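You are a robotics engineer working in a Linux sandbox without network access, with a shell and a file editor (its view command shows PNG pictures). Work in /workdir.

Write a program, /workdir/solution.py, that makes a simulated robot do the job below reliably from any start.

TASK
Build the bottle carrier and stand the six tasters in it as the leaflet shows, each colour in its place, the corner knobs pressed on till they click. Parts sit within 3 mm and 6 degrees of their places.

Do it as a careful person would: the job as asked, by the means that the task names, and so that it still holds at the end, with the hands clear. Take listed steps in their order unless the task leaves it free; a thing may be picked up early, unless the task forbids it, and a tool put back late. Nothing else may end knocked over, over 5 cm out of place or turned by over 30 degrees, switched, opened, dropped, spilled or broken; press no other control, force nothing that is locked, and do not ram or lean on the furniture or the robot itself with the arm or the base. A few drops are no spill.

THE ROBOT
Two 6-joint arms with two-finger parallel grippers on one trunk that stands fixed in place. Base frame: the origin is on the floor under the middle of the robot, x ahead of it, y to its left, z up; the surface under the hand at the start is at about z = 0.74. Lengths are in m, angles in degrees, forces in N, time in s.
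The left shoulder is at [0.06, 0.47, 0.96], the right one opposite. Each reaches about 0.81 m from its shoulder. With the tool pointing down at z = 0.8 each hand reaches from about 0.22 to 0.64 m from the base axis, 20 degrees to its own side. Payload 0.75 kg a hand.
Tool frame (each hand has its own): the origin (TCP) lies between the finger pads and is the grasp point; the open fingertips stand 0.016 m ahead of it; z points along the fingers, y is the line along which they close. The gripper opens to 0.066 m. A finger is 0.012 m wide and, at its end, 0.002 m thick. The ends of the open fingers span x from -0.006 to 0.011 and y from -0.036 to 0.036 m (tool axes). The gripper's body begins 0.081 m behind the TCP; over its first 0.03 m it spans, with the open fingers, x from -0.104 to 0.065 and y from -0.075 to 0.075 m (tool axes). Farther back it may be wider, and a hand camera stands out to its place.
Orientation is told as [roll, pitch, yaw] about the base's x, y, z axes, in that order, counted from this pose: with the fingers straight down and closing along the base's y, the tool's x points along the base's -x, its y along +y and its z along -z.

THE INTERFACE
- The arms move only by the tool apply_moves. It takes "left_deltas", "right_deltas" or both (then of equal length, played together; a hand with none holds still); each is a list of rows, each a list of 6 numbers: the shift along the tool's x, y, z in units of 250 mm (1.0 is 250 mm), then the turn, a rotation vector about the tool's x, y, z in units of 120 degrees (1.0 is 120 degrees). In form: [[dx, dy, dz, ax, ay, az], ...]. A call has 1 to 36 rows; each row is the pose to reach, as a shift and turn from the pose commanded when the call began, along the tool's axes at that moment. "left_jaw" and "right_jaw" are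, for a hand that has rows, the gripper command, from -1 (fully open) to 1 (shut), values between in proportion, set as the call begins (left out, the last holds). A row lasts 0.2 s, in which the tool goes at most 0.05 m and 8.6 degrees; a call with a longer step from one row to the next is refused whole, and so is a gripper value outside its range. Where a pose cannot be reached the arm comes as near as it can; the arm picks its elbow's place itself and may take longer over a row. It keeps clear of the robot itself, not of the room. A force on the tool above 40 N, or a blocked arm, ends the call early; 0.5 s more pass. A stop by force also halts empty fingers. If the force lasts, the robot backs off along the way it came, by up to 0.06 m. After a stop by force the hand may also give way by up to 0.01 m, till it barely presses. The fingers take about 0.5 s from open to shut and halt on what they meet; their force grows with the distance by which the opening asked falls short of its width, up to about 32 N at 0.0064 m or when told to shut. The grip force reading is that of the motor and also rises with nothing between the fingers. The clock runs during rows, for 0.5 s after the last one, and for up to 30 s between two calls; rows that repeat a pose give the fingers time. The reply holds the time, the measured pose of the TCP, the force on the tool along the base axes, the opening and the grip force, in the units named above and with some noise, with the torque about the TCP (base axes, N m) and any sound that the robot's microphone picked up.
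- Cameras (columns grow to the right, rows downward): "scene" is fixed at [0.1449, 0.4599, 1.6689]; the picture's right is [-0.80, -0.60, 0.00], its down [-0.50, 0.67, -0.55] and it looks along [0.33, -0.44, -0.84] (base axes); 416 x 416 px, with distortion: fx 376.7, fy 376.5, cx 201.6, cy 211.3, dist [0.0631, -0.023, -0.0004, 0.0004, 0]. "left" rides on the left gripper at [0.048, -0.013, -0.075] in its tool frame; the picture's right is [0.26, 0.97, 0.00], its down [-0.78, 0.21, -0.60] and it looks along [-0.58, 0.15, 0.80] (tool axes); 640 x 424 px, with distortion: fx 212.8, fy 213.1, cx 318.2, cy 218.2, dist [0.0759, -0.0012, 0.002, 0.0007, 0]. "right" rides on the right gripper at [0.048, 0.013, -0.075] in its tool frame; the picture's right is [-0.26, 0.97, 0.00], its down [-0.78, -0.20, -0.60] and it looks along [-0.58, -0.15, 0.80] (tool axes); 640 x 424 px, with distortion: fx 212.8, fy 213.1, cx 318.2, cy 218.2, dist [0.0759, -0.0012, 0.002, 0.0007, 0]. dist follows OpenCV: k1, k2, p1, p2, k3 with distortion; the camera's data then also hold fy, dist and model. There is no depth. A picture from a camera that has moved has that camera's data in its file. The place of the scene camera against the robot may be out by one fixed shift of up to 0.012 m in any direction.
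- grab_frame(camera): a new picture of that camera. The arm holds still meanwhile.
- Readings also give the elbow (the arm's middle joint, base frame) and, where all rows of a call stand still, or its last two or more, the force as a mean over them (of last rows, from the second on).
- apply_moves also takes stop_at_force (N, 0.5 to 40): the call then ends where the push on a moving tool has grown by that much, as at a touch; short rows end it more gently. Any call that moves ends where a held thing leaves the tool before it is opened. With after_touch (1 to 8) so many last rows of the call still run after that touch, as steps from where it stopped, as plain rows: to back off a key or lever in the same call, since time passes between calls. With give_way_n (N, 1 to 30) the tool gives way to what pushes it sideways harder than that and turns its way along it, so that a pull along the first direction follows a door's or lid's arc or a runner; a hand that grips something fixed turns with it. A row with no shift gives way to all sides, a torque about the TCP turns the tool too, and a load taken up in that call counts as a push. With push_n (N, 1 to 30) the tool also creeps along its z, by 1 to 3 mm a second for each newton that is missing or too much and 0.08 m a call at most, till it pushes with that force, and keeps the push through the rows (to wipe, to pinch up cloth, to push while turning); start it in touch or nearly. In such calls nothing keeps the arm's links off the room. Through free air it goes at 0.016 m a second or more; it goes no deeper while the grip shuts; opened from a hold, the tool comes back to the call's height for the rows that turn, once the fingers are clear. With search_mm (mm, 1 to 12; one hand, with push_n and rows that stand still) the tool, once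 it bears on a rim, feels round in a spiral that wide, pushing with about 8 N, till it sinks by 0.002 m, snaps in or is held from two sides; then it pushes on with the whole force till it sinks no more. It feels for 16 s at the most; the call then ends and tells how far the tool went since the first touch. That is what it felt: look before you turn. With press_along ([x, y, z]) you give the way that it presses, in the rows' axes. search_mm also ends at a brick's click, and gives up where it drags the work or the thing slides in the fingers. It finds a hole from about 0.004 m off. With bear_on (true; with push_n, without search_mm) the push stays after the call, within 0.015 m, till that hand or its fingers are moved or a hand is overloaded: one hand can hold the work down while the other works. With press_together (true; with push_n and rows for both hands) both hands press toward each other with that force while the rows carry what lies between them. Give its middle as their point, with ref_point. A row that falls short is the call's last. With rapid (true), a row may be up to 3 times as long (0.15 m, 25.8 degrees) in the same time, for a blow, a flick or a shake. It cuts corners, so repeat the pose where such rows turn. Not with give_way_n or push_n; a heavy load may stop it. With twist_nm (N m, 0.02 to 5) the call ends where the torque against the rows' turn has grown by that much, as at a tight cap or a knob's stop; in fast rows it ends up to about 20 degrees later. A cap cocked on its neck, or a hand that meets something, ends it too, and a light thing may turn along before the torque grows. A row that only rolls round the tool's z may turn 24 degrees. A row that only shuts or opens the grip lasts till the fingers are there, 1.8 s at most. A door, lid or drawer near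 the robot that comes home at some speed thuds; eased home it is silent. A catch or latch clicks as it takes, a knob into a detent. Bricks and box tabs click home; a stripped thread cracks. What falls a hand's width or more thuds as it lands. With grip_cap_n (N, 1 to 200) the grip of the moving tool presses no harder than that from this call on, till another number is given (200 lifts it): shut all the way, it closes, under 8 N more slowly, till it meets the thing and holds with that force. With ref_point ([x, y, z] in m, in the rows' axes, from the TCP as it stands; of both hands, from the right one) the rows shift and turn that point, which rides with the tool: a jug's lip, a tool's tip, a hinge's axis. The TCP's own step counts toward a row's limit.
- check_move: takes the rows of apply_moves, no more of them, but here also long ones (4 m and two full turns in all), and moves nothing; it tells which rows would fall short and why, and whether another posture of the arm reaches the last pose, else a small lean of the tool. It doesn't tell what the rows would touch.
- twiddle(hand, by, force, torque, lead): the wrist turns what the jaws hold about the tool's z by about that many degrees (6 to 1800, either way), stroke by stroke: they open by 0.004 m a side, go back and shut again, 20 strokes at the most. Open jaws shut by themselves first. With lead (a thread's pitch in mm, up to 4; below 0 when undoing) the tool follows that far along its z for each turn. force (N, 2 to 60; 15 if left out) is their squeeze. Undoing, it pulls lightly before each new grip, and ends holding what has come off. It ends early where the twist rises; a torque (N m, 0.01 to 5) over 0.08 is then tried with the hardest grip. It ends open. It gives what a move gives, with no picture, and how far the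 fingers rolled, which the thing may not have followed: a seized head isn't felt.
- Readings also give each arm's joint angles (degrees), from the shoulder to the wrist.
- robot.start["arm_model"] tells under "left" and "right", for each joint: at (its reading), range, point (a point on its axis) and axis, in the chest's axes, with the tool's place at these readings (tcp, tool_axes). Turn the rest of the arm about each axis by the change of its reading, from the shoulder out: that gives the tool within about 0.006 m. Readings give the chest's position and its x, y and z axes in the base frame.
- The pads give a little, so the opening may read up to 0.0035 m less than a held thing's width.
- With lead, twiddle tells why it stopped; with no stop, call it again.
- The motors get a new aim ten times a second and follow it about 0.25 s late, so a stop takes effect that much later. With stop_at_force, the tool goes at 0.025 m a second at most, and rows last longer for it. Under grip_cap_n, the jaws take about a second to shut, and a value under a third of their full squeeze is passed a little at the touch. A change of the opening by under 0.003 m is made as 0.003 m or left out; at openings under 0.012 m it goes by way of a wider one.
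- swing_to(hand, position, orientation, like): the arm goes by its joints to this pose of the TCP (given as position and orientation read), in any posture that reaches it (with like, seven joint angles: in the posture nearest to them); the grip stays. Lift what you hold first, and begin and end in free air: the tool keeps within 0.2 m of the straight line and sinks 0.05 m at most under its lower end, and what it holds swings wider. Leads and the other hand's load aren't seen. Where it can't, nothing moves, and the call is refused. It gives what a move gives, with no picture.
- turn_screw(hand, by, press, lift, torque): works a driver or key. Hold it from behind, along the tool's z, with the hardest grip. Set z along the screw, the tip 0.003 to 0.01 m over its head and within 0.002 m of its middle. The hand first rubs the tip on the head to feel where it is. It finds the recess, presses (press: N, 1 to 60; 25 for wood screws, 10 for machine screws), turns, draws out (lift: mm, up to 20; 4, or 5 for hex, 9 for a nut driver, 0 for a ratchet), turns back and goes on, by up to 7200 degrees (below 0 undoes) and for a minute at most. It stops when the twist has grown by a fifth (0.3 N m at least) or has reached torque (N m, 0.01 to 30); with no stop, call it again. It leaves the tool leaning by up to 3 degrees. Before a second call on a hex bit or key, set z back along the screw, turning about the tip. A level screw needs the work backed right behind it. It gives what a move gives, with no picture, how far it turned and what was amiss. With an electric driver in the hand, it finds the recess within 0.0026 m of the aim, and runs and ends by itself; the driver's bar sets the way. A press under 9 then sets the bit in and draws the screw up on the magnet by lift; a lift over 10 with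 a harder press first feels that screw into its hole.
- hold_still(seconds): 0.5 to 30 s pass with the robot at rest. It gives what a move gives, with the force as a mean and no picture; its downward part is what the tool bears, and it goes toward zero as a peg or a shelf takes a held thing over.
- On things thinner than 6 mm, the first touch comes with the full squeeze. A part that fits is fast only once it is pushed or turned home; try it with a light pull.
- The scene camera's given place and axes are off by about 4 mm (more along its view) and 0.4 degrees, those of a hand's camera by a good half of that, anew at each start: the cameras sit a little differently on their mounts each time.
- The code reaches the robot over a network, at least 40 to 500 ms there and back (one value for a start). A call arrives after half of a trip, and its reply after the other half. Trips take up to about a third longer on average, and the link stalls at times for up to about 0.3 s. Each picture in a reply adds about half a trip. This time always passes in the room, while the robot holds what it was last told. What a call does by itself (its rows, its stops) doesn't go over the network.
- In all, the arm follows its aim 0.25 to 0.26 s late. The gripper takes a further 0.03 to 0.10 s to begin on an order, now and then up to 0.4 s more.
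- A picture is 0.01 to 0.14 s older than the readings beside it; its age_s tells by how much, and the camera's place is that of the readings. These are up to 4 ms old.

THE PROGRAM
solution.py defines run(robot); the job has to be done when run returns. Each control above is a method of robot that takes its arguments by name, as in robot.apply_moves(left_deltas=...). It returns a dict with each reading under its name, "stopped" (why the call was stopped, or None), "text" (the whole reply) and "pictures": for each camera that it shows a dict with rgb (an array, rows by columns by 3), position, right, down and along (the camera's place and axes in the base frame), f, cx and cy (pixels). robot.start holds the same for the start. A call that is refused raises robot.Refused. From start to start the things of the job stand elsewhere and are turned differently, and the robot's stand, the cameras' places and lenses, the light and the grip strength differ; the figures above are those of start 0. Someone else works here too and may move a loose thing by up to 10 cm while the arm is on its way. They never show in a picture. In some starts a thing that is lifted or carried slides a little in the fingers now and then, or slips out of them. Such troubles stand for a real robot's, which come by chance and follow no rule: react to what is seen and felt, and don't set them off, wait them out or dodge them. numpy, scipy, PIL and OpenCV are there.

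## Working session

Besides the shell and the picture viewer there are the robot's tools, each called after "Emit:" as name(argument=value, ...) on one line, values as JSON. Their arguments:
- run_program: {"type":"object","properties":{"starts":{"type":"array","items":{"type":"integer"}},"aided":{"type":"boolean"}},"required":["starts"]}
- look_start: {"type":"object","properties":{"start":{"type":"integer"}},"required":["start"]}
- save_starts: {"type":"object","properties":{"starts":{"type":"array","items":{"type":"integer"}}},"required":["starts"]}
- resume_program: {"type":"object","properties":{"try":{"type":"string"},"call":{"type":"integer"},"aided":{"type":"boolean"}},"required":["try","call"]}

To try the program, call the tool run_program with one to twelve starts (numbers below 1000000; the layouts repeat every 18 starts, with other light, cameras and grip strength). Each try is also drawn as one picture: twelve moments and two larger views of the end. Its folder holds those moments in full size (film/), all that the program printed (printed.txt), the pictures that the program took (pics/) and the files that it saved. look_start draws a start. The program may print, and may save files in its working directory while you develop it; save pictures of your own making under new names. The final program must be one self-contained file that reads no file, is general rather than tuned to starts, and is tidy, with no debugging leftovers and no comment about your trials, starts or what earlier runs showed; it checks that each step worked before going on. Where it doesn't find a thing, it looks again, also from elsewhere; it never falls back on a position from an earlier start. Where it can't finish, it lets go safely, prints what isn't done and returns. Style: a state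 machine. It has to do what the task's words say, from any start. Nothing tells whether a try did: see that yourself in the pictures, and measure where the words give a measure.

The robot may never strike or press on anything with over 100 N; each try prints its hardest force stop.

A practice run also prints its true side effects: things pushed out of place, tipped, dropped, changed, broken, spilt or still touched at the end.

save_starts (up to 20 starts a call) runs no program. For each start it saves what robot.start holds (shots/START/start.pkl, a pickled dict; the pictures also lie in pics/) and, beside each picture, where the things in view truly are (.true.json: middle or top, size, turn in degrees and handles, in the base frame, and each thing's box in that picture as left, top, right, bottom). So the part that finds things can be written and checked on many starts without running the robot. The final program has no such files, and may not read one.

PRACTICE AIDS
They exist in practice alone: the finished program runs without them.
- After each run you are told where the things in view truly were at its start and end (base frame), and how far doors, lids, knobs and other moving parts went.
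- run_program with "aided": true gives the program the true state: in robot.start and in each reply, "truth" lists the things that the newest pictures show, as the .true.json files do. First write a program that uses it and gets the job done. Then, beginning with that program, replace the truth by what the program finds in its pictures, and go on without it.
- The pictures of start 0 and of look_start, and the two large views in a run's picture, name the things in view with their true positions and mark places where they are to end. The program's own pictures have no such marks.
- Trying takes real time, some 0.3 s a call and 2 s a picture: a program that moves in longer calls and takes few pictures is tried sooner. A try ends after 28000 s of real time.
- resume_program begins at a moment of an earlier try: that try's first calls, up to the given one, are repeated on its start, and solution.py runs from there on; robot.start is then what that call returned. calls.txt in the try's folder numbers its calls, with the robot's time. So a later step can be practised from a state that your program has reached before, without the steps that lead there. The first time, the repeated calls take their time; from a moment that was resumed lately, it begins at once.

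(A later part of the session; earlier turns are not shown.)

View /workdir/v/a.png

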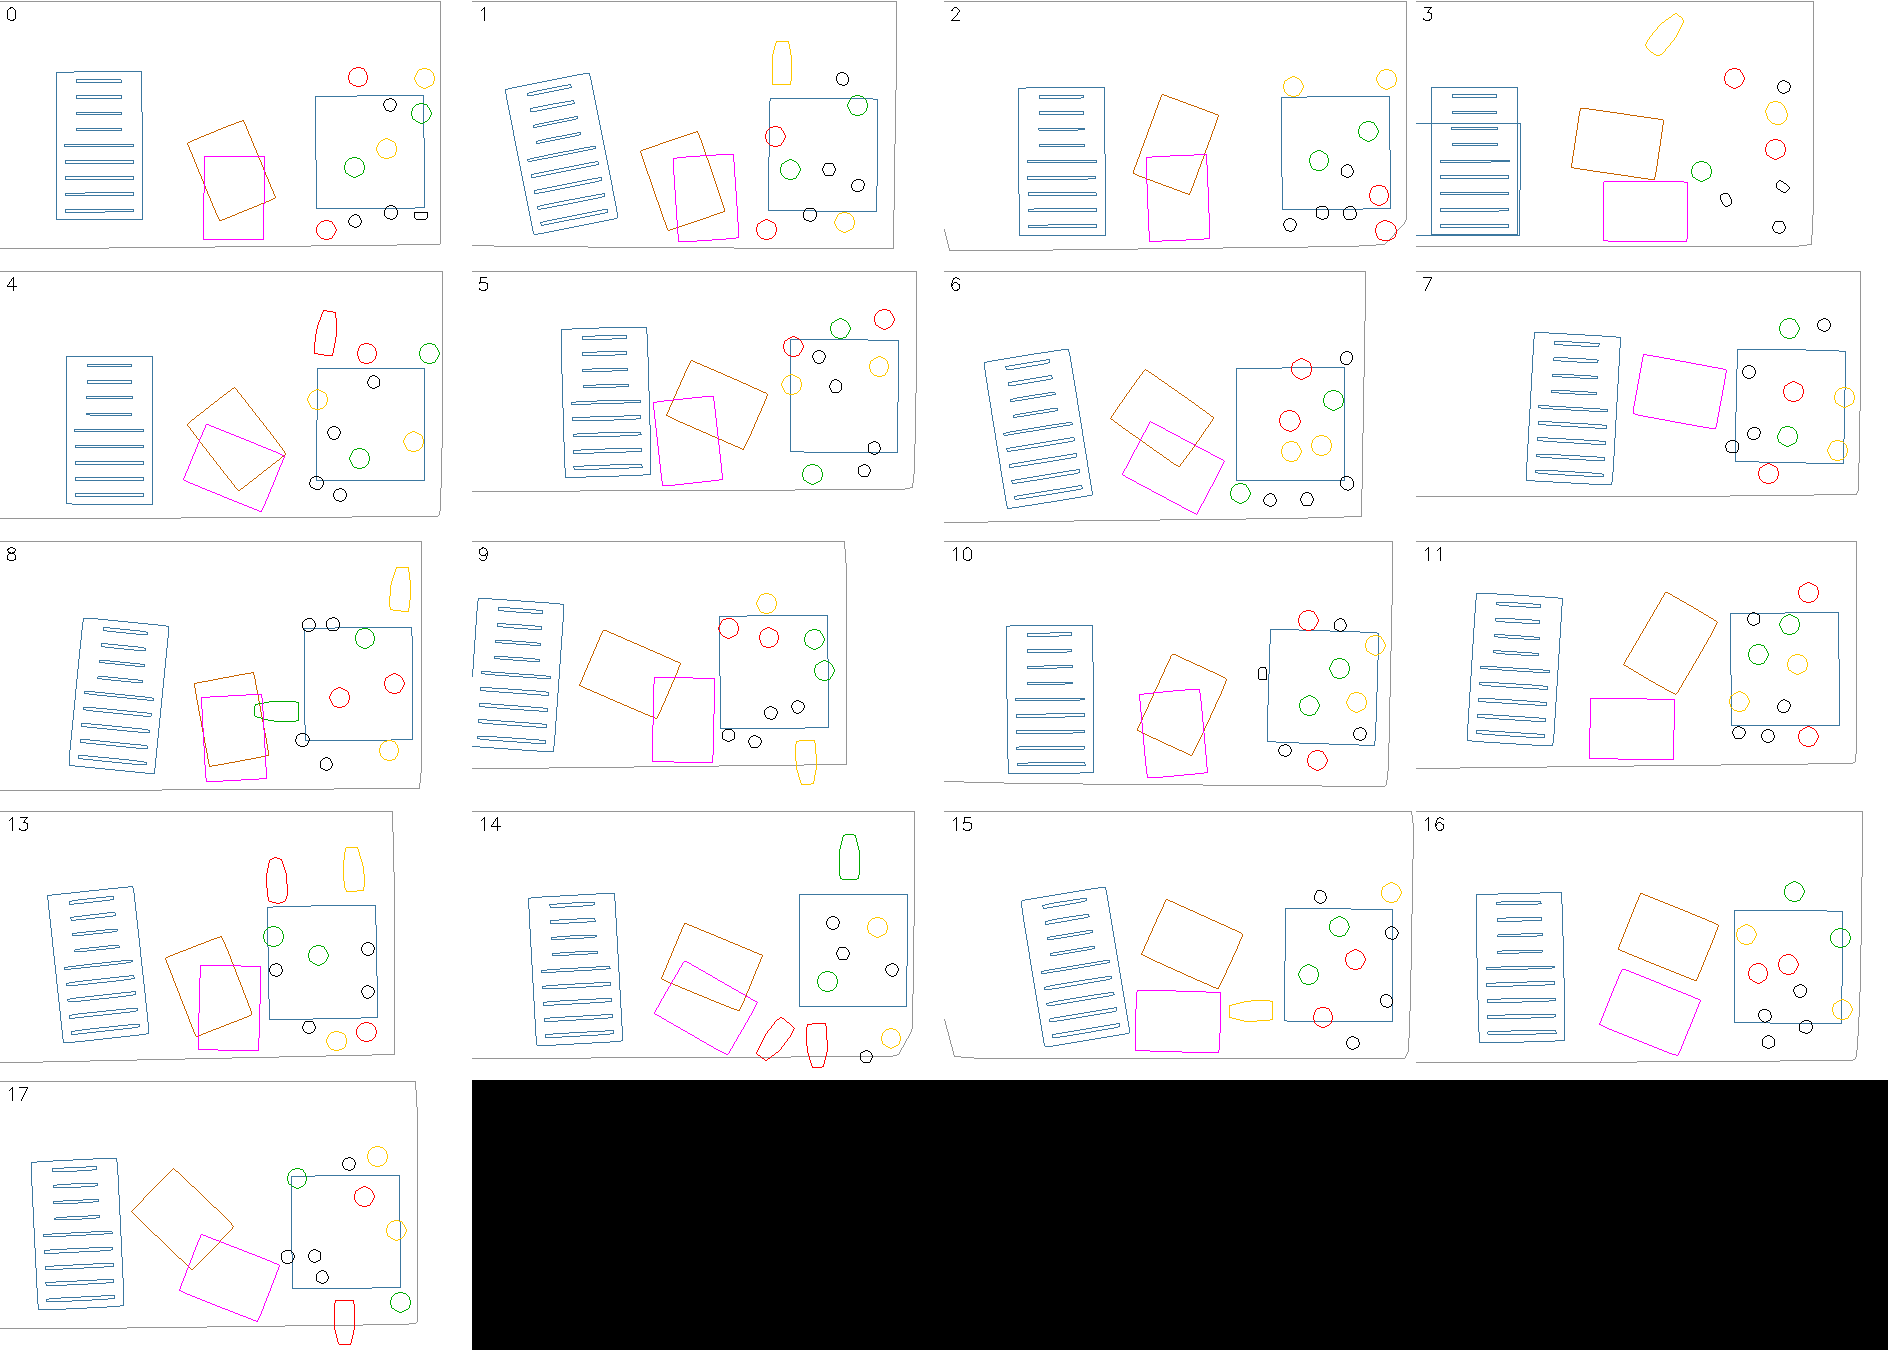

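```bash
cd /workdir && ls dev dev/src && wc -l dev/src/*.py
```

```text
dev:
_state.py
arm.py
b1.py
b2.py
build.sh
c1.py
c2.py
carve.py
f1.py
f2.py
f3.py
f4.py
fits2.pkl
g.npy
hook.py
k1.py
k2.py
k3.py
k4.py
k5.py
k6.py
kin.py
lib.py
m1.py
m2.py
m3.py
mk.py
o1.py
plot.py
r1.py
r2.py
rackshots.pkl
s1.py
s2.py
s3.py
show.py
src
t1.py
t2.py
t3.py
t4.py
t5.py
t6.py
t7.py
t8.py
t9.py
t_base.py
t_find.py
t_knob.py
util.py
v_knob.py
vis.py
w0.pkl
w1.pkl
w10.pkl
w11.pkl
w13.pkl
w14.pkl
w15.pkl
w16.pkl
w17.pkl
w2.pkl
w3.pkl
w4.pkl
w5.pkl
w6.pkl
w7.pkl
w8.pkl
w9.pkl
x_drag.py
x_survey.py

dev/src:
10_geometry.py
20_shapes.py
30_vision.py
40_arm.py
50_calibration.py
60_finding.py
70_planning.py
80_job.py
  101 dev/src/10_geometry.py
  201 dev/src/20_shapes.py
  211 dev/src/30_vision.py
  185 dev/src/40_arm.py
   70 dev/src/50_calibration.py
  185 dev/src/60_finding.py
  189 dev/src/70_planning.py
   68 dev/src/80_job.py
 1210 total
```

```bash
cd /workdir && cat dev/src/10_geometry.py dev/src/20_shapes.py dev/src/30_vision.py
```

```text
"""Builds the bottle carrier and stands the six tasters in it.

Everything is found with the hand cameras, by fitting the edges of shape models to the pictures.
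The carrier's base serves as the gauge on which each arm learns the errors of its own readings.
Poses are 4 x 4 matrices in the base frame; lengths are in m and angles in rad.
"""
from collections import namedtuple
from copy import copy
from functools import cached_property
from itertools import product

import cv2
import numpy as np
from scipy import ndimage
from scipy.optimize import least_squares
from scipy.spatial.transform import Rotation

MM = 1e-3
DEG = np.pi / 180
TABLE = 0.74
X, Y, Z = 0, 1, 2
UP = np.array([0.0, 0.0, 1.0])


class Trouble(Exception):
    """A step did not work out."""


# ---------------------------------------------------------------- poses

def frame(rotation=np.eye(3), position=(0, 0, 0)):
    rotation, position = np.asarray(rotation, float), np.asarray(position, float)
    pose = np.zeros(np.broadcast_shapes(rotation.shape[:-2], position.shape[:-1]) + (4, 4))
    pose[..., :3, :3], pose[..., :3, 3], pose[..., 3, 3] = rotation, position, 1
    return pose


def shift(x=0, y=0, z=0):
    return frame(position=np.stack(np.broadcast_arrays(x, y, z), -1))


def turn(axis, angle):
    pose = frame(position=np.zeros(np.shape(angle) + (3,)))
    i, j = (axis + 1) % 3, (axis + 2) % 3
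    pose[..., i, i] = pose[..., j, j] = np.cos(angle)
    pose[..., j, i], pose[..., i, j] = np.sin(angle), -np.sin(angle)
    return pose


def inverse(pose):
    back = np.swapaxes(pose[..., :3, :3], -1, -2)
    return frame(back, -(back @ pose[..., :3, 3:])[..., 0])


def carry(pose, points):
    """The points, given in the pose's frame, in the outer frame."""
    return points @ np.swapaxes(pose[..., :3, :3], -1, -2) + pose[..., None, :3, 3]


def motion(vector):
    """The pose for a shift and a rotation vector."""
    vector = np.array(vector, float)
    return frame(Rotation.from_rotvec(vector[..., 3:]).as_matrix(), vector[..., :3])


def gap(start, end):
    """Shift and rotation vector from one pose to another, in the axes of the first."""
    step = inverse(start) @ end
    return np.concatenate([step[..., :3, 3], Rotation.from_matrix(step[..., :3, :3]).as_rotvec()], -1)


def unit(vector):
    return vector / np.maximum(np.linalg.norm(vector, axis=-1, keepdims=True), 1e-12)


def along(axis, position):
    """A pose at the position whose z is the given axis."""
    axis = unit(np.asarray(axis, float))
    first = unit(np.cross(np.eye(3)[np.abs(axis).argmin()], axis))
    return frame(np.column_stack([first, np.cross(axis, first), axis]), position)


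def on_table(x, y, yaw=0):
    return shift(x, y, TABLE) @ turn(Z, yaw)


def heading(pose):
    return np.arctan2(pose[1, 0], pose[0, 0])


def distance(first, second):
    return np.linalg.norm(first[..., :3, 3] - second[..., :3, 3], axis=-1)


def spread(shifts, turns):
    """Six standard deviations from mm and degrees, each given as one number or three."""
    return np.r_[np.broadcast_to(shifts, 3) * MM, np.broadcast_to(turns, 3) * DEG]


DOWN = turn(Y, np.pi)


# ---------------------------------------------------------------- shapes

class Boxes:
    """A solid made of boxes, each given as (x0, x1, y0, y1, z0, z1) in mm."""

    def __init__(self, boxes):
        self.low, self.high = np.sort(np.reshape(boxes, (-1, 3, 2)) * MM).transpose(2, 0, 1)
        self.half = self.high.max(0)
        self.radius = np.linalg.norm(np.maximum(-self.low, self.high), axis=1).max()

    @cached_property
    def edges(self):
        points, tangents = [], []
        for low, high, (a, u, v) in ((l, h, e) for l, h in zip(self.low, self.high)
                                     for e in product(range(3), (0, 1), (0, 1))):
            b, c = (a + 1) % 3, (a + 2) % 3
            count = max(1, round((high[a] - low[a]) / (2.5 * MM)))
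            share = np.zeros((count, 3))
            share[:, a], share[:, b], share[:, c] = (np.arange(count) + 0.5) / count, u, v
            line = low + share * (high - low)
            probes = [0.2 * MM * (i * np.eye(3)[b] + j * np.eye(3)[c]) for i in (-1, 1) for j in (-1, 1)]
            line = line[sum(self.clearance(line + probe) < 0 for probe in probes) == 1]
            points.append(line)
            tangents.append(np.tile(np.eye(3)[a], (len(line), 1)))
        return np.vstack(points), np.vstack(tangents)

    @property
    def skin(self):
        return self.edges[0][::3]

    def outline(self, eye):
        """Points and tangents of the edges that may show from the eye."""
        return self.edges

    def hides(self, points, eye):
        way = eye - points
        way = np.where(np.abs(way) < 1e-9, 1e-9, way)[:, None]
        first = (self.low + 0.05 * MM - points[:, None]) / way
        last = (self.high - 0.05 * MM - points[:, None]) / way
        enter, leave = np.minimum(first, last).max(2), np.maximum(first, last).min(2)
        return ((enter < leave) & (leave > 0) & (enter < 1)).any(1)

    def clearance(self, points):
        nearest = np.inf
        for low, high in zip(self.low, self.high):
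            out = np.maximum(low - points, points - high)
            nearest = np.minimum(nearest, np.linalg.norm(np.maximum(out, 0), axis=-1) + np.minimum(out.max(-1), 0))
        return nearest


class Lathe:
    """A solid turned about z, given as (radius, z, whether that ring shows as a line) in mm, bottom first."""

    def __init__(self, rings):
        radii, heights, lines = np.transpose(rings)
        self.radii, self.heights, self.lines = radii * MM, heights * MM, lines > 0
        self.half = np.array([self.radii.max(), self.radii.max(), self.heights[-1]])
        self.radius = np.hypot(self.radii, self.heights).max()

    @cached_property
    def plain(self):
        """The same solid, showing its silhouette only."""
        return Lathe(np.transpose([self.radii / MM, self.heights / MM, 0 * self.radii]))

    @cached_property
    def skin(self):
        angle, z = np.meshgrid(np.arange(12) * 30 * DEG, np.linspace(self.heights[0], self.heights[-1], 9))
        r = np.interp(z, self.heights, self.radii)
        return np.stack([r * np.cos(angle), r * np.sin(angle), z], -1).reshape(-1, 3)

    def outline(self, eye):
        """Points and tangents of the silhouette and of the rings that may show from the eye."""
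        r, z = self.radii, self.heights
        dr, dz = np.diff(r), np.diff(z)
        bearing, away = np.arctan2(eye[1], eye[0]), np.hypot(eye[0], eye[1]) + 1e-9
        limit = (r[:-1] + dr * (eye[2] - z[:-1]) / dz) / away
        points, tangents = [], []
        for i in np.flatnonzero(np.abs(limit) < 1):
            count = max(1, round(np.hypot(dr[i], dz[i]) / (2 * MM)))
            for angle in bearing + np.arccos(limit[i]) * np.array([-1, 1]):
                out = np.array([np.cos(angle), np.sin(angle), 0])
                step = dr[i] * out + dz[i] * UP
                points.append(r[i] * out + z[i] * UP + np.outer((np.arange(count) + 0.5) / count, step))
                tangents.append(np.tile(unit(step), (count, 1)))
        limit = np.r_[2 * np.sign(eye[2] - z[0]), limit, 2 * np.sign(z[-1] - eye[2])]
        for i in range(len(r)):
            angle = np.linspace(0, 2 * np.pi, round(np.pi * r[i] / MM), endpoint=False)
            if not self.lines[i]:
                facing = np.cos(angle - bearing)
                angle = angle[(facing > limit[i]) != (facing > limit[i + 1])]
            out = np.column_stack([np.cos(angle), np.sin(angle), 0 * angle])
            points.append(r[i] * out + z[i] * UP)
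            tangents.append(np.cross(UP, out))
        return np.vstack(points), np.vstack(tangents)

    def hides(self, points, eye):
        way = unit(eye - points)
        middle = -(points * way).sum(1, keepdims=True)
        steps = np.maximum(middle + np.linspace(-self.radius, self.radius, 48), 0)
        return (self.clearance(points[:, None] + steps[..., None] * way[:, None]) < -0.15 * MM).any(1)

    def clearance(self, points):
        z = points[..., 2]
        side = np.hypot(points[..., 0], points[..., 1]) - np.interp(z, self.heights, self.radii)
        end = np.maximum(self.heights[0] - z, z - self.heights[-1])
        return np.hypot(np.maximum(side, 0), np.maximum(end, 0)) + np.minimum(np.maximum(side, end), 0)


class Group:
    """Several shapes that move as one, each given with its pose."""

    def __init__(self, members):
        self.members = members
        self.skin = np.vstack([carry(pose, shape.skin) for shape, pose in members])

    def outline(self, eye):
        parts = [(shape.outline(carry(inverse(pose), eye[None])[0]), pose) for shape, pose in self.members]
        return (np.vstack([carry(pose, points) for (points, _), pose in parts]),
                np.vstack([tangents @ pose[:3, :3].T for (_, tangents), pose in parts]))

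    def hides(self, points, eye):
        return hidden(points, eye, self.members)


def hidden(points, eye, solids):
    """Which of the points one of the solids, each given with its pose, hides from the eye."""
    covered = np.zeros(len(points), bool)
    for shape, pose in solids:
        local, origin = carry(inverse(pose), points), carry(inverse(pose), eye[None])[0]
        passing = np.linalg.norm(np.cross(unit(local - origin), origin), axis=1) < shape.radius
        covered[passing] |= shape.hides(local[passing], origin)
    return covered


class Wires:
    """Straight edges, each given by its two ends."""

    def __init__(self, ends):
        self.edges = (np.vstack([np.linspace(a, b, 24) for a, b in ends]),
                      np.repeat(unit(ends[:, 1] - ends[:, 0]), 24, axis=0))

    def outline(self, eye):
        return self.edges

    def hides(self, points, eye):
        return np.zeros(len(points), bool)


def mirrored(*boxes):
    """The boxes in all four quadrants."""
    return [(i * x0, i * x1, j * y0, j * y1, z0, z1)
            for x0, x1, y0, y1, z0, z1 in boxes for i in (-1, 1) for j in (-1, 1)]


def plank(length, thickness, height):
    return -length / 2, length / 2, -thickness / 2, thickness / 2, -height / 2, height / 2


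# The origins of base, tray and rack lie on the table under their middles; the parts have theirs in their middle.
FLOOR, POST_TOP = 14 * MM, 74 * MM
BASE = Boxes([(-93, 93, -66.5, 66.5, 0, 13.5)] + mirrored(
    (76.35, 90.7, 49.8, 64.2, 13.5, 74), (70.8, 76.35, 57.9, 64.2, 13.5, 74),
    (84.4, 90.7, 44.2, 49.8, 13.5, 74), (70.8, 77, 44.2, 50.5, 13.5, 74), (68, 76.5, 2.2, 6.6, 13.5, 18)))
POSTS = shift(*np.array(list(product((-80.7, 80.7), (-54.2, 54.2)))).T * MM)
PEG = Lathe([(4, 0, 1), (4, 10, 1)])
SLAT = Boxes([plank(151, 6, 30)])
END_BOARD = Boxes([plank(98, 6, 60)])
LONG_DIVIDER = Boxes([(-76.5, 76.5, -2, 2, -22, 0), (-76.5, -29, -2, 2, 0, 22), (-23.5, 23.5, -2, 2, 0, 22),
                      (29, 76.5, -2, 2, 0, 22)])
SHORT_DIVIDER = Boxes([plank(100, 4, 44)])
KNOB = Lathe([(14, -8, 1), (14, 4, 0), (10.5, 8, 1)])
BOTTLE = Lathe([(20, -48, 1), (22, -45, 0), (22, -22, 1), (22, 11, 1), (21, 17, 0), (18, 25, 0), (12.5, 33.4, 0),
                (13.3, 33.5, 1), (13.3, 48, 1)])
TRAY = Boxes([(-124.5, 124.5, -119.5, 119.5, 0, 10)])
RACK = Boxes([(-95, 95, -164, 164, 0, 10)])
RACKED = [(shape, shift(y=36 * MM * (place - 4), z=10 * MM + shape.half[Z])) for place, shape in enumerate(
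    4 * [SLAT] + [LONG_DIVIDER] + 2 * [SHORT_DIVIDER] + 2 * [END_BOARD])]

# Finger corners as (x, y beyond half the opening, z) in the tool frame; each group is convex.
FINGER = [np.array(corners) * MM for corners in (
    [(x, y, 15.5) for x in (0.8, 8.7) for y in (0.2, 2.3)]
    + [(x, y, z) for x, z in ((-26, -50), (-26, -55), (20, -42)) for y in (6, 25)],
    [(x, y, z) for x, z in ((20, -40), (26, -43), (28, -48), (27, -54), (22, -60), (-20, -55)) for y in (6, 25.5)],
    [(x, y, z) for x, z in ((22, -58), (28, -73), (28, -80), (-20, -80), (-20, -55)) for y in (7, 25)])]
FINGER_EDGES = np.array([[(9.28, 3.36, 14), (15.91, 16.6, -18)], [(-2.14, 0.21, 13.5), (-23.07, 6, -45)]]) * MM
# The middle of the pads, where a thing is held.
PAD = shift(4.3 * MM, 0, 9 * MM)


def hand_points(opening):
    """Points all over the hand, in the tool frame."""
    sections = ((15.5, 0.8, 8.7, 2.3), (8, -3, 9.5, 5), (0, -6, 10, 8), (-10, -13, 14, 13), (-20, -19, 17, 18),
                (-32, -23, 21, 23), (-44, -27, 27, 28), (-58, -31, 31, 28))
    fingers = [(x, side * (opening / 2 / MM + y), z) for z, back, front, thick in sections for side in (-1, 1)
               for x in np.linspace(back, front, 3) for y in (thick / 4, thick)]
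    rail = product((-43, 0, 39), np.linspace(-82, 82, 9), (-68, -92, -115))
    camera = product((64,), (-38, -13, 13, 38), (-68, -92, -115))
    motor = product((-125, -95, -65), (-29, 0, 29), (-92, -130, -175))
    wrist = product((-40, 0, 40), (-40, 40), (-145, -175, -205, -235))
    return np.array([*fingers, *rail, *camera, *motor, *wrist]) * MM

# ---------------------------------------------------------------- pictures and shape fitting

Fit = namedtuple("Fit", "pose score count information")
BINS = 12
# Hues, and the saturation from which each of them counts as the colour of a bottle.
VIVID = (5, 12, 16, 20, 33, 36, 41, 47, 55, 70, 160, 170), (0.22, 0.45, 0.55, 1, 1, 0.55, 0.42, 0.33, 0.26, 0.2, 0.16, 1)


def table_grid(step, heights, left=0.66):
    """Points at these heights over the part of the table that the arms can work on, indexed by x, y and height."""
    axes = np.arange(0.16, 0.80, step), np.arange(-0.56, left, step), TABLE + np.atleast_1d(heights)
    return np.stack(np.meshgrid(*axes, indexing="ij"), -1)


class Shot:
    """A picture of a hand camera, with the arm's joints and opening at that moment."""

    def __init__(self, arm, picture, joints):
        self.arm, self.joints, self.opening = arm, joints, arm.opening
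        self.rgb = picture["rgb"]
        self.size = np.array(self.rgb.shape[1::-1])
        self.focal = np.array([picture["f"], picture.get("fy", picture["f"])])
        self.centre = np.array([picture["cx"], picture["cy"]]) - 0.45
        self.lens = np.array(picture.get("dist", np.zeros(5)), float)

    @property
    def pose(self):
        return self.arm.camera(self.joints)

    @property
    def tool(self):
        return self.arm.tool(self.joints)

    @cached_property
    def light(self):
        return (self.rgb.astype(np.float32) / 255) ** 2.2

    @cached_property
    def free(self):
        """Where the fingers don't cover the picture."""
        covered = np.zeros(self.rgb.shape[:2], np.uint8)
        for corners, side in product(FINGER, (-1, 1)):
            corners = (corners + [0, self.opening / 2, 0]) * [1, side, 1]
            points = np.linspace(corners[:, None], corners[None], 5).reshape(-1, 3)
            points = carry(inverse(self.arm.mount), points)
            hull = cv2.convexHull(self.project(points[points[:, 2] > 5 * MM]).astype(np.float32))
            cv2.fillConvexPoly(covered, np.round(hull).astype(np.int32), 1)
        return cv2.dilate(covered, np.ones((11, 11), np.uint8)) == 0

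    @cached_property
    def colours(self):
        """Masks of the colours that matter, judged against the table's grey."""
        rgb = cv2.GaussianBlur(self.rgb.astype(np.float32), (0, 0), 0.7) + 1
        seen, shown = self.sample(rgb, table_grid(0.01, 0))
        grey = seen[shown & (seen.min(-1) > 0.8 * seen.max(-1)) & (seen.max(-1) > 100)]
        white = np.median(grey, axis=0) if len(grey) > 40 else np.full(3, 190)
        hue, saturation, value = cv2.split(cv2.cvtColor(rgb / white.astype(np.float32), cv2.COLOR_RGB2HSV))
        hue = np.where(hue > 330, hue - 360, hue)
        vivid = (value > 0.3) & (saturation > np.interp(hue, *VIVID))
        return {"vivid": vivid, "red": vivid & (hue < 20), "yellow": vivid & (hue > 33) & (hue < 47),
                "green": vivid & (hue > 85),
                "base": (hue > 18) & (hue < 35) & (saturation > 0.24) & (saturation < 0.7) & (value > 0.62),
                "wood": (hue > 30) & (hue < 65) & (saturation > 0.1) & (value > 0.6) & ~vivid,
                "dark": np.clip((0.85 - value) / 0.35, 0, 1) * (saturation * value < 0.3) * ~vivid,
                "table": (saturation < np.interp(value, (0.8, 1.05), (0.13, 0.06))) & (value > 0.55)}

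    def only(self, colour):
        """The same picture with nothing left in it but the mask of one colour."""
        plain = copy(self)
        plain.light = cv2.GaussianBlur(self.colours[colour].astype(np.float32), (0, 0), 1.5)[..., None].repeat(3, 2)
        return plain

    def project(self, points):
        """Pixels of points given in the camera's frame."""
        depth = np.maximum(points[..., 2], MM)
        x, y = np.clip(points[..., 0] / depth, -6, 6), np.clip(points[..., 1] / depth, -6, 6)
        k1, k2, p1, p2, k3 = self.lens
        r = np.minimum(x * x + y * y, 6)
        scale = 1 + r * (k1 + r * (k2 + r * k3))
        return np.stack([x * scale + 2 * p1 * x * y + p2 * (r + 2 * x * x),
                         y * scale + 2 * p2 * x * y + p1 * (r + 2 * y * y)], -1) * self.focal + self.centre

    def shows(self, pixels, border=4):
        inside = ((pixels > border) & (pixels < self.size - 1 - border)).all(-1)
        return inside & self.at(self.free, pixels)

    def at(self, image, pixels):
        index = np.clip(np.rint(pixels).astype(int), 0, self.size - 1)
        return image[index[..., 1], index[..., 0]]

    def sample(self, image, points):
        """The image's values at points of the room, and whether the picture shows those points."""
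        pixels = self.project(carry(inverse(self.pose), points))
        return self.at(image, pixels), self.shows(pixels)

    def contour(self, shape, pose, others=()):
        """The shape's visible edge points, with their pixels and normals in the picture."""
        local = inverse(self.pose) @ pose
        eye = inverse(local)[:3, 3]
        points, tangents = shape.outline(eye)
        pixels = self.project(carry(local, points))
        step = self.project(carry(local, points + 0.1 * MM * tangents)) - pixels
        keep = np.flatnonzero(self.shows(pixels) & (np.linalg.norm(step, axis=1) > 0.02))
        keep = keep[~shape.hides(points[keep], eye)]
        keep = keep[~hidden(carry(pose, points[keep]), self.pose[:3, 3], others)]
        return points[keep], pixels[keep], unit(step[keep])[:, ::-1] * [-1, 1]

    def edges_near(self, pixels, normals, reach):
        """How far along its normal the likeliest edge lies from each pixel, and how clear it is (0 to 1)."""
        steps = np.arange(-reach - 1, reach + 1.01, 0.5)
        profile = 0
        for aside in (-1.5, 0, 1.5):
            grid = (pixels + aside * normals[:, ::-1] * [-1, 1])[:, None] + steps[:, None] * normals[:, None]
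            profile = profile + cv2.remap(self.light, grid.astype(np.float32), None, cv2.INTER_CUBIC,
                                          borderMode=cv2.BORDER_REPLICATE) / 3
        slope = np.linalg.norm(profile[:, 2:] - profile[:, :-2], axis=2)
        slope *= 9 / (profile.mean((1, 2))[:, None] + 0.02) ** 0.55
        before, middle, after = slope[:, :-2], slope[:, 1:-1], slope[:, 2:]
        steps = steps[2:-2]
        merit = np.minimum(middle, 1.5) * np.exp(-0.5 * (steps / (0.6 * reach)) ** 2)
        merit *= (middle >= before) & (middle > after)
        best = np.arange(len(pixels)), merit.argmax(1)
        fine = 0.25 * (before - after)[best] / np.minimum((before - 2 * middle + after)[best], -1e-6)
        return steps[best[1]] + np.clip(fine, -0.5, 0.5), np.minimum(middle[best], 1) * (merit[best] > 0)

    def edge_maps(self):
        """For each direction of the normal, how much nearer each pixel is to such an edge than its surroundings."""
        image = self.rgb.astype(np.float32)
        dx, dy = cv2.Sobel(image, -1, 1, 0) / 4, cv2.Sobel(image, -1, 0, 1) / 4
        xx, xy, yy = (dx * dx).sum(2), (dx * dy).sum(2), (dy * dy).sum(2)
        size, angle = np.sqrt(xx + yy), 0.5 * np.arctan2(2 * xy, xx - yy)
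        strength = size / (size + 20) * self.free
        maps = [cv2.GaussianBlur((strength * np.cos(angle - k * np.pi / BINS) ** 12).astype(np.float32), (0, 0), 1.2)
                for k in range(BINS)]
        return np.array([image - 0.6 * cv2.blur(image, (21, 21)) for image in maps])


def share(shots, colour, points, unless=None):
    """For each point, in what share of the pictures that show it it has the colour; few pictures count for less."""
    total, count = 0, 0.5
    for shot in shots:
        pixels = shot.project(carry(inverse(shot.pose), points))
        shown = shot.shows(pixels) & ~shot.at(shot.colours[unless], pixels) if unless else shot.shows(pixels)
        total, count = total + shot.at(shot.colours[colour], pixels) * shown, count + shown
    return total / count


def fit(shape, pose, shots, doubt, reaches=(4, 3, 2, 2), others=(), expected=None):
    """Moves the shape till its edges lie on those in the pictures.

    doubt tells how far, in its own axes, the shape may be from the expected pose.
    """
    expected = pose if expected is None else expected
    probes = motion(np.vstack([np.zeros(6), 1e-5 * np.eye(6)]))
    cameras = [inverse(shot.pose) for shot in shots]
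    for reach in reaches:
        views = []
        for shot, camera in zip(shots, cameras):
            points, pixels, normals = shot.contour(shape, pose, others)
            if len(points):
                offsets, clarity = shot.edges_near(pixels, normals, reach)
                views.append((shot, camera, points, normals, pixels + offsets[:, None] * normals, clarity))
        if not views:
            return Fit(pose, 0.0, 0, np.zeros((6, 6)))
        clarity = np.concatenate([view[-1] for view in views])
        for _ in range(3):
            misses = np.hstack([((shot.project(carry(camera @ pose @ probes, points)) - goals) * normals).sum(-1)
                                for shot, camera, points, normals, goals, _ in views])
            slopes = (misses[1:] - misses[0]) / 1e-5
            weighted = slopes * clarity / (1 + (misses[0] / (0.22 * reach)) ** 2) * (2 / reach) ** 2
            information = weighted @ slopes.T
            pull = weighted @ misses[0] + gap(expected, pose) / doubt ** 2
            pose = pose @ motion(-np.linalg.solve(information + np.diag(doubt ** -2), pull))
    return Fit(pose, (clarity * (np.abs(misses[0]) < 0.9)).mean(), len(clarity), information)


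def search(shape, pose, shots, axes, others=(), best=3):
    """The likeliest poses on a grid about this one; axes maps each axis of a motion to its trial values."""
    grid = np.zeros([len(values) for values in axes.values()] + [6])
    for axis, values in zip(axes, np.meshgrid(*axes.values(), indexing="ij")):
        grid[..., axis] = values
    poses = pose @ motion(grid.reshape(-1, 6))
    merit = np.zeros(len(poses))
    for shot in shots:
        points, _, normals = shot.contour(shape, pose, others)
        every = max(1, len(points) // 200)
        points, normals = points[::every], normals[::every]
        bins = np.rint(np.arctan2(normals[:, 1], normals[:, 0]) / np.pi * BINS).astype(int) % BINS
        pixels = shot.project(carry(inverse(shot.pose) @ poses, points))
        index = np.clip(np.rint(pixels).astype(int), 0, shot.size - 1)
        merit += every * (shot.edge_maps()[bins, index[..., 1], index[..., 0]] * shot.shows(pixels)).sum(1)
    peaks = np.flatnonzero(merit >= ndimage.maximum_filter(merit.reshape(grid.shape[:-1]), 3).ravel())
    return poses[peaks[np.argsort(-merit[peaks])[:best]]]


def span(limit, step):
    count = round(limit / step)
    return np.arange(-count, count + 1) * step


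def best_of(fits):
    return max(fits, key=lambda found: found.score * found.count / (found.count + 30))


def clearest(shots, shape, pose, count):
    """The pictures that show the most of the shape."""
    def seen(shot):
        return shot.sample(shot.free, carry(pose, shape.skin))[1].mean() ** 2 / distance(shot.pose, pose)
    return sorted(shots, key=seen)[-count:]
```

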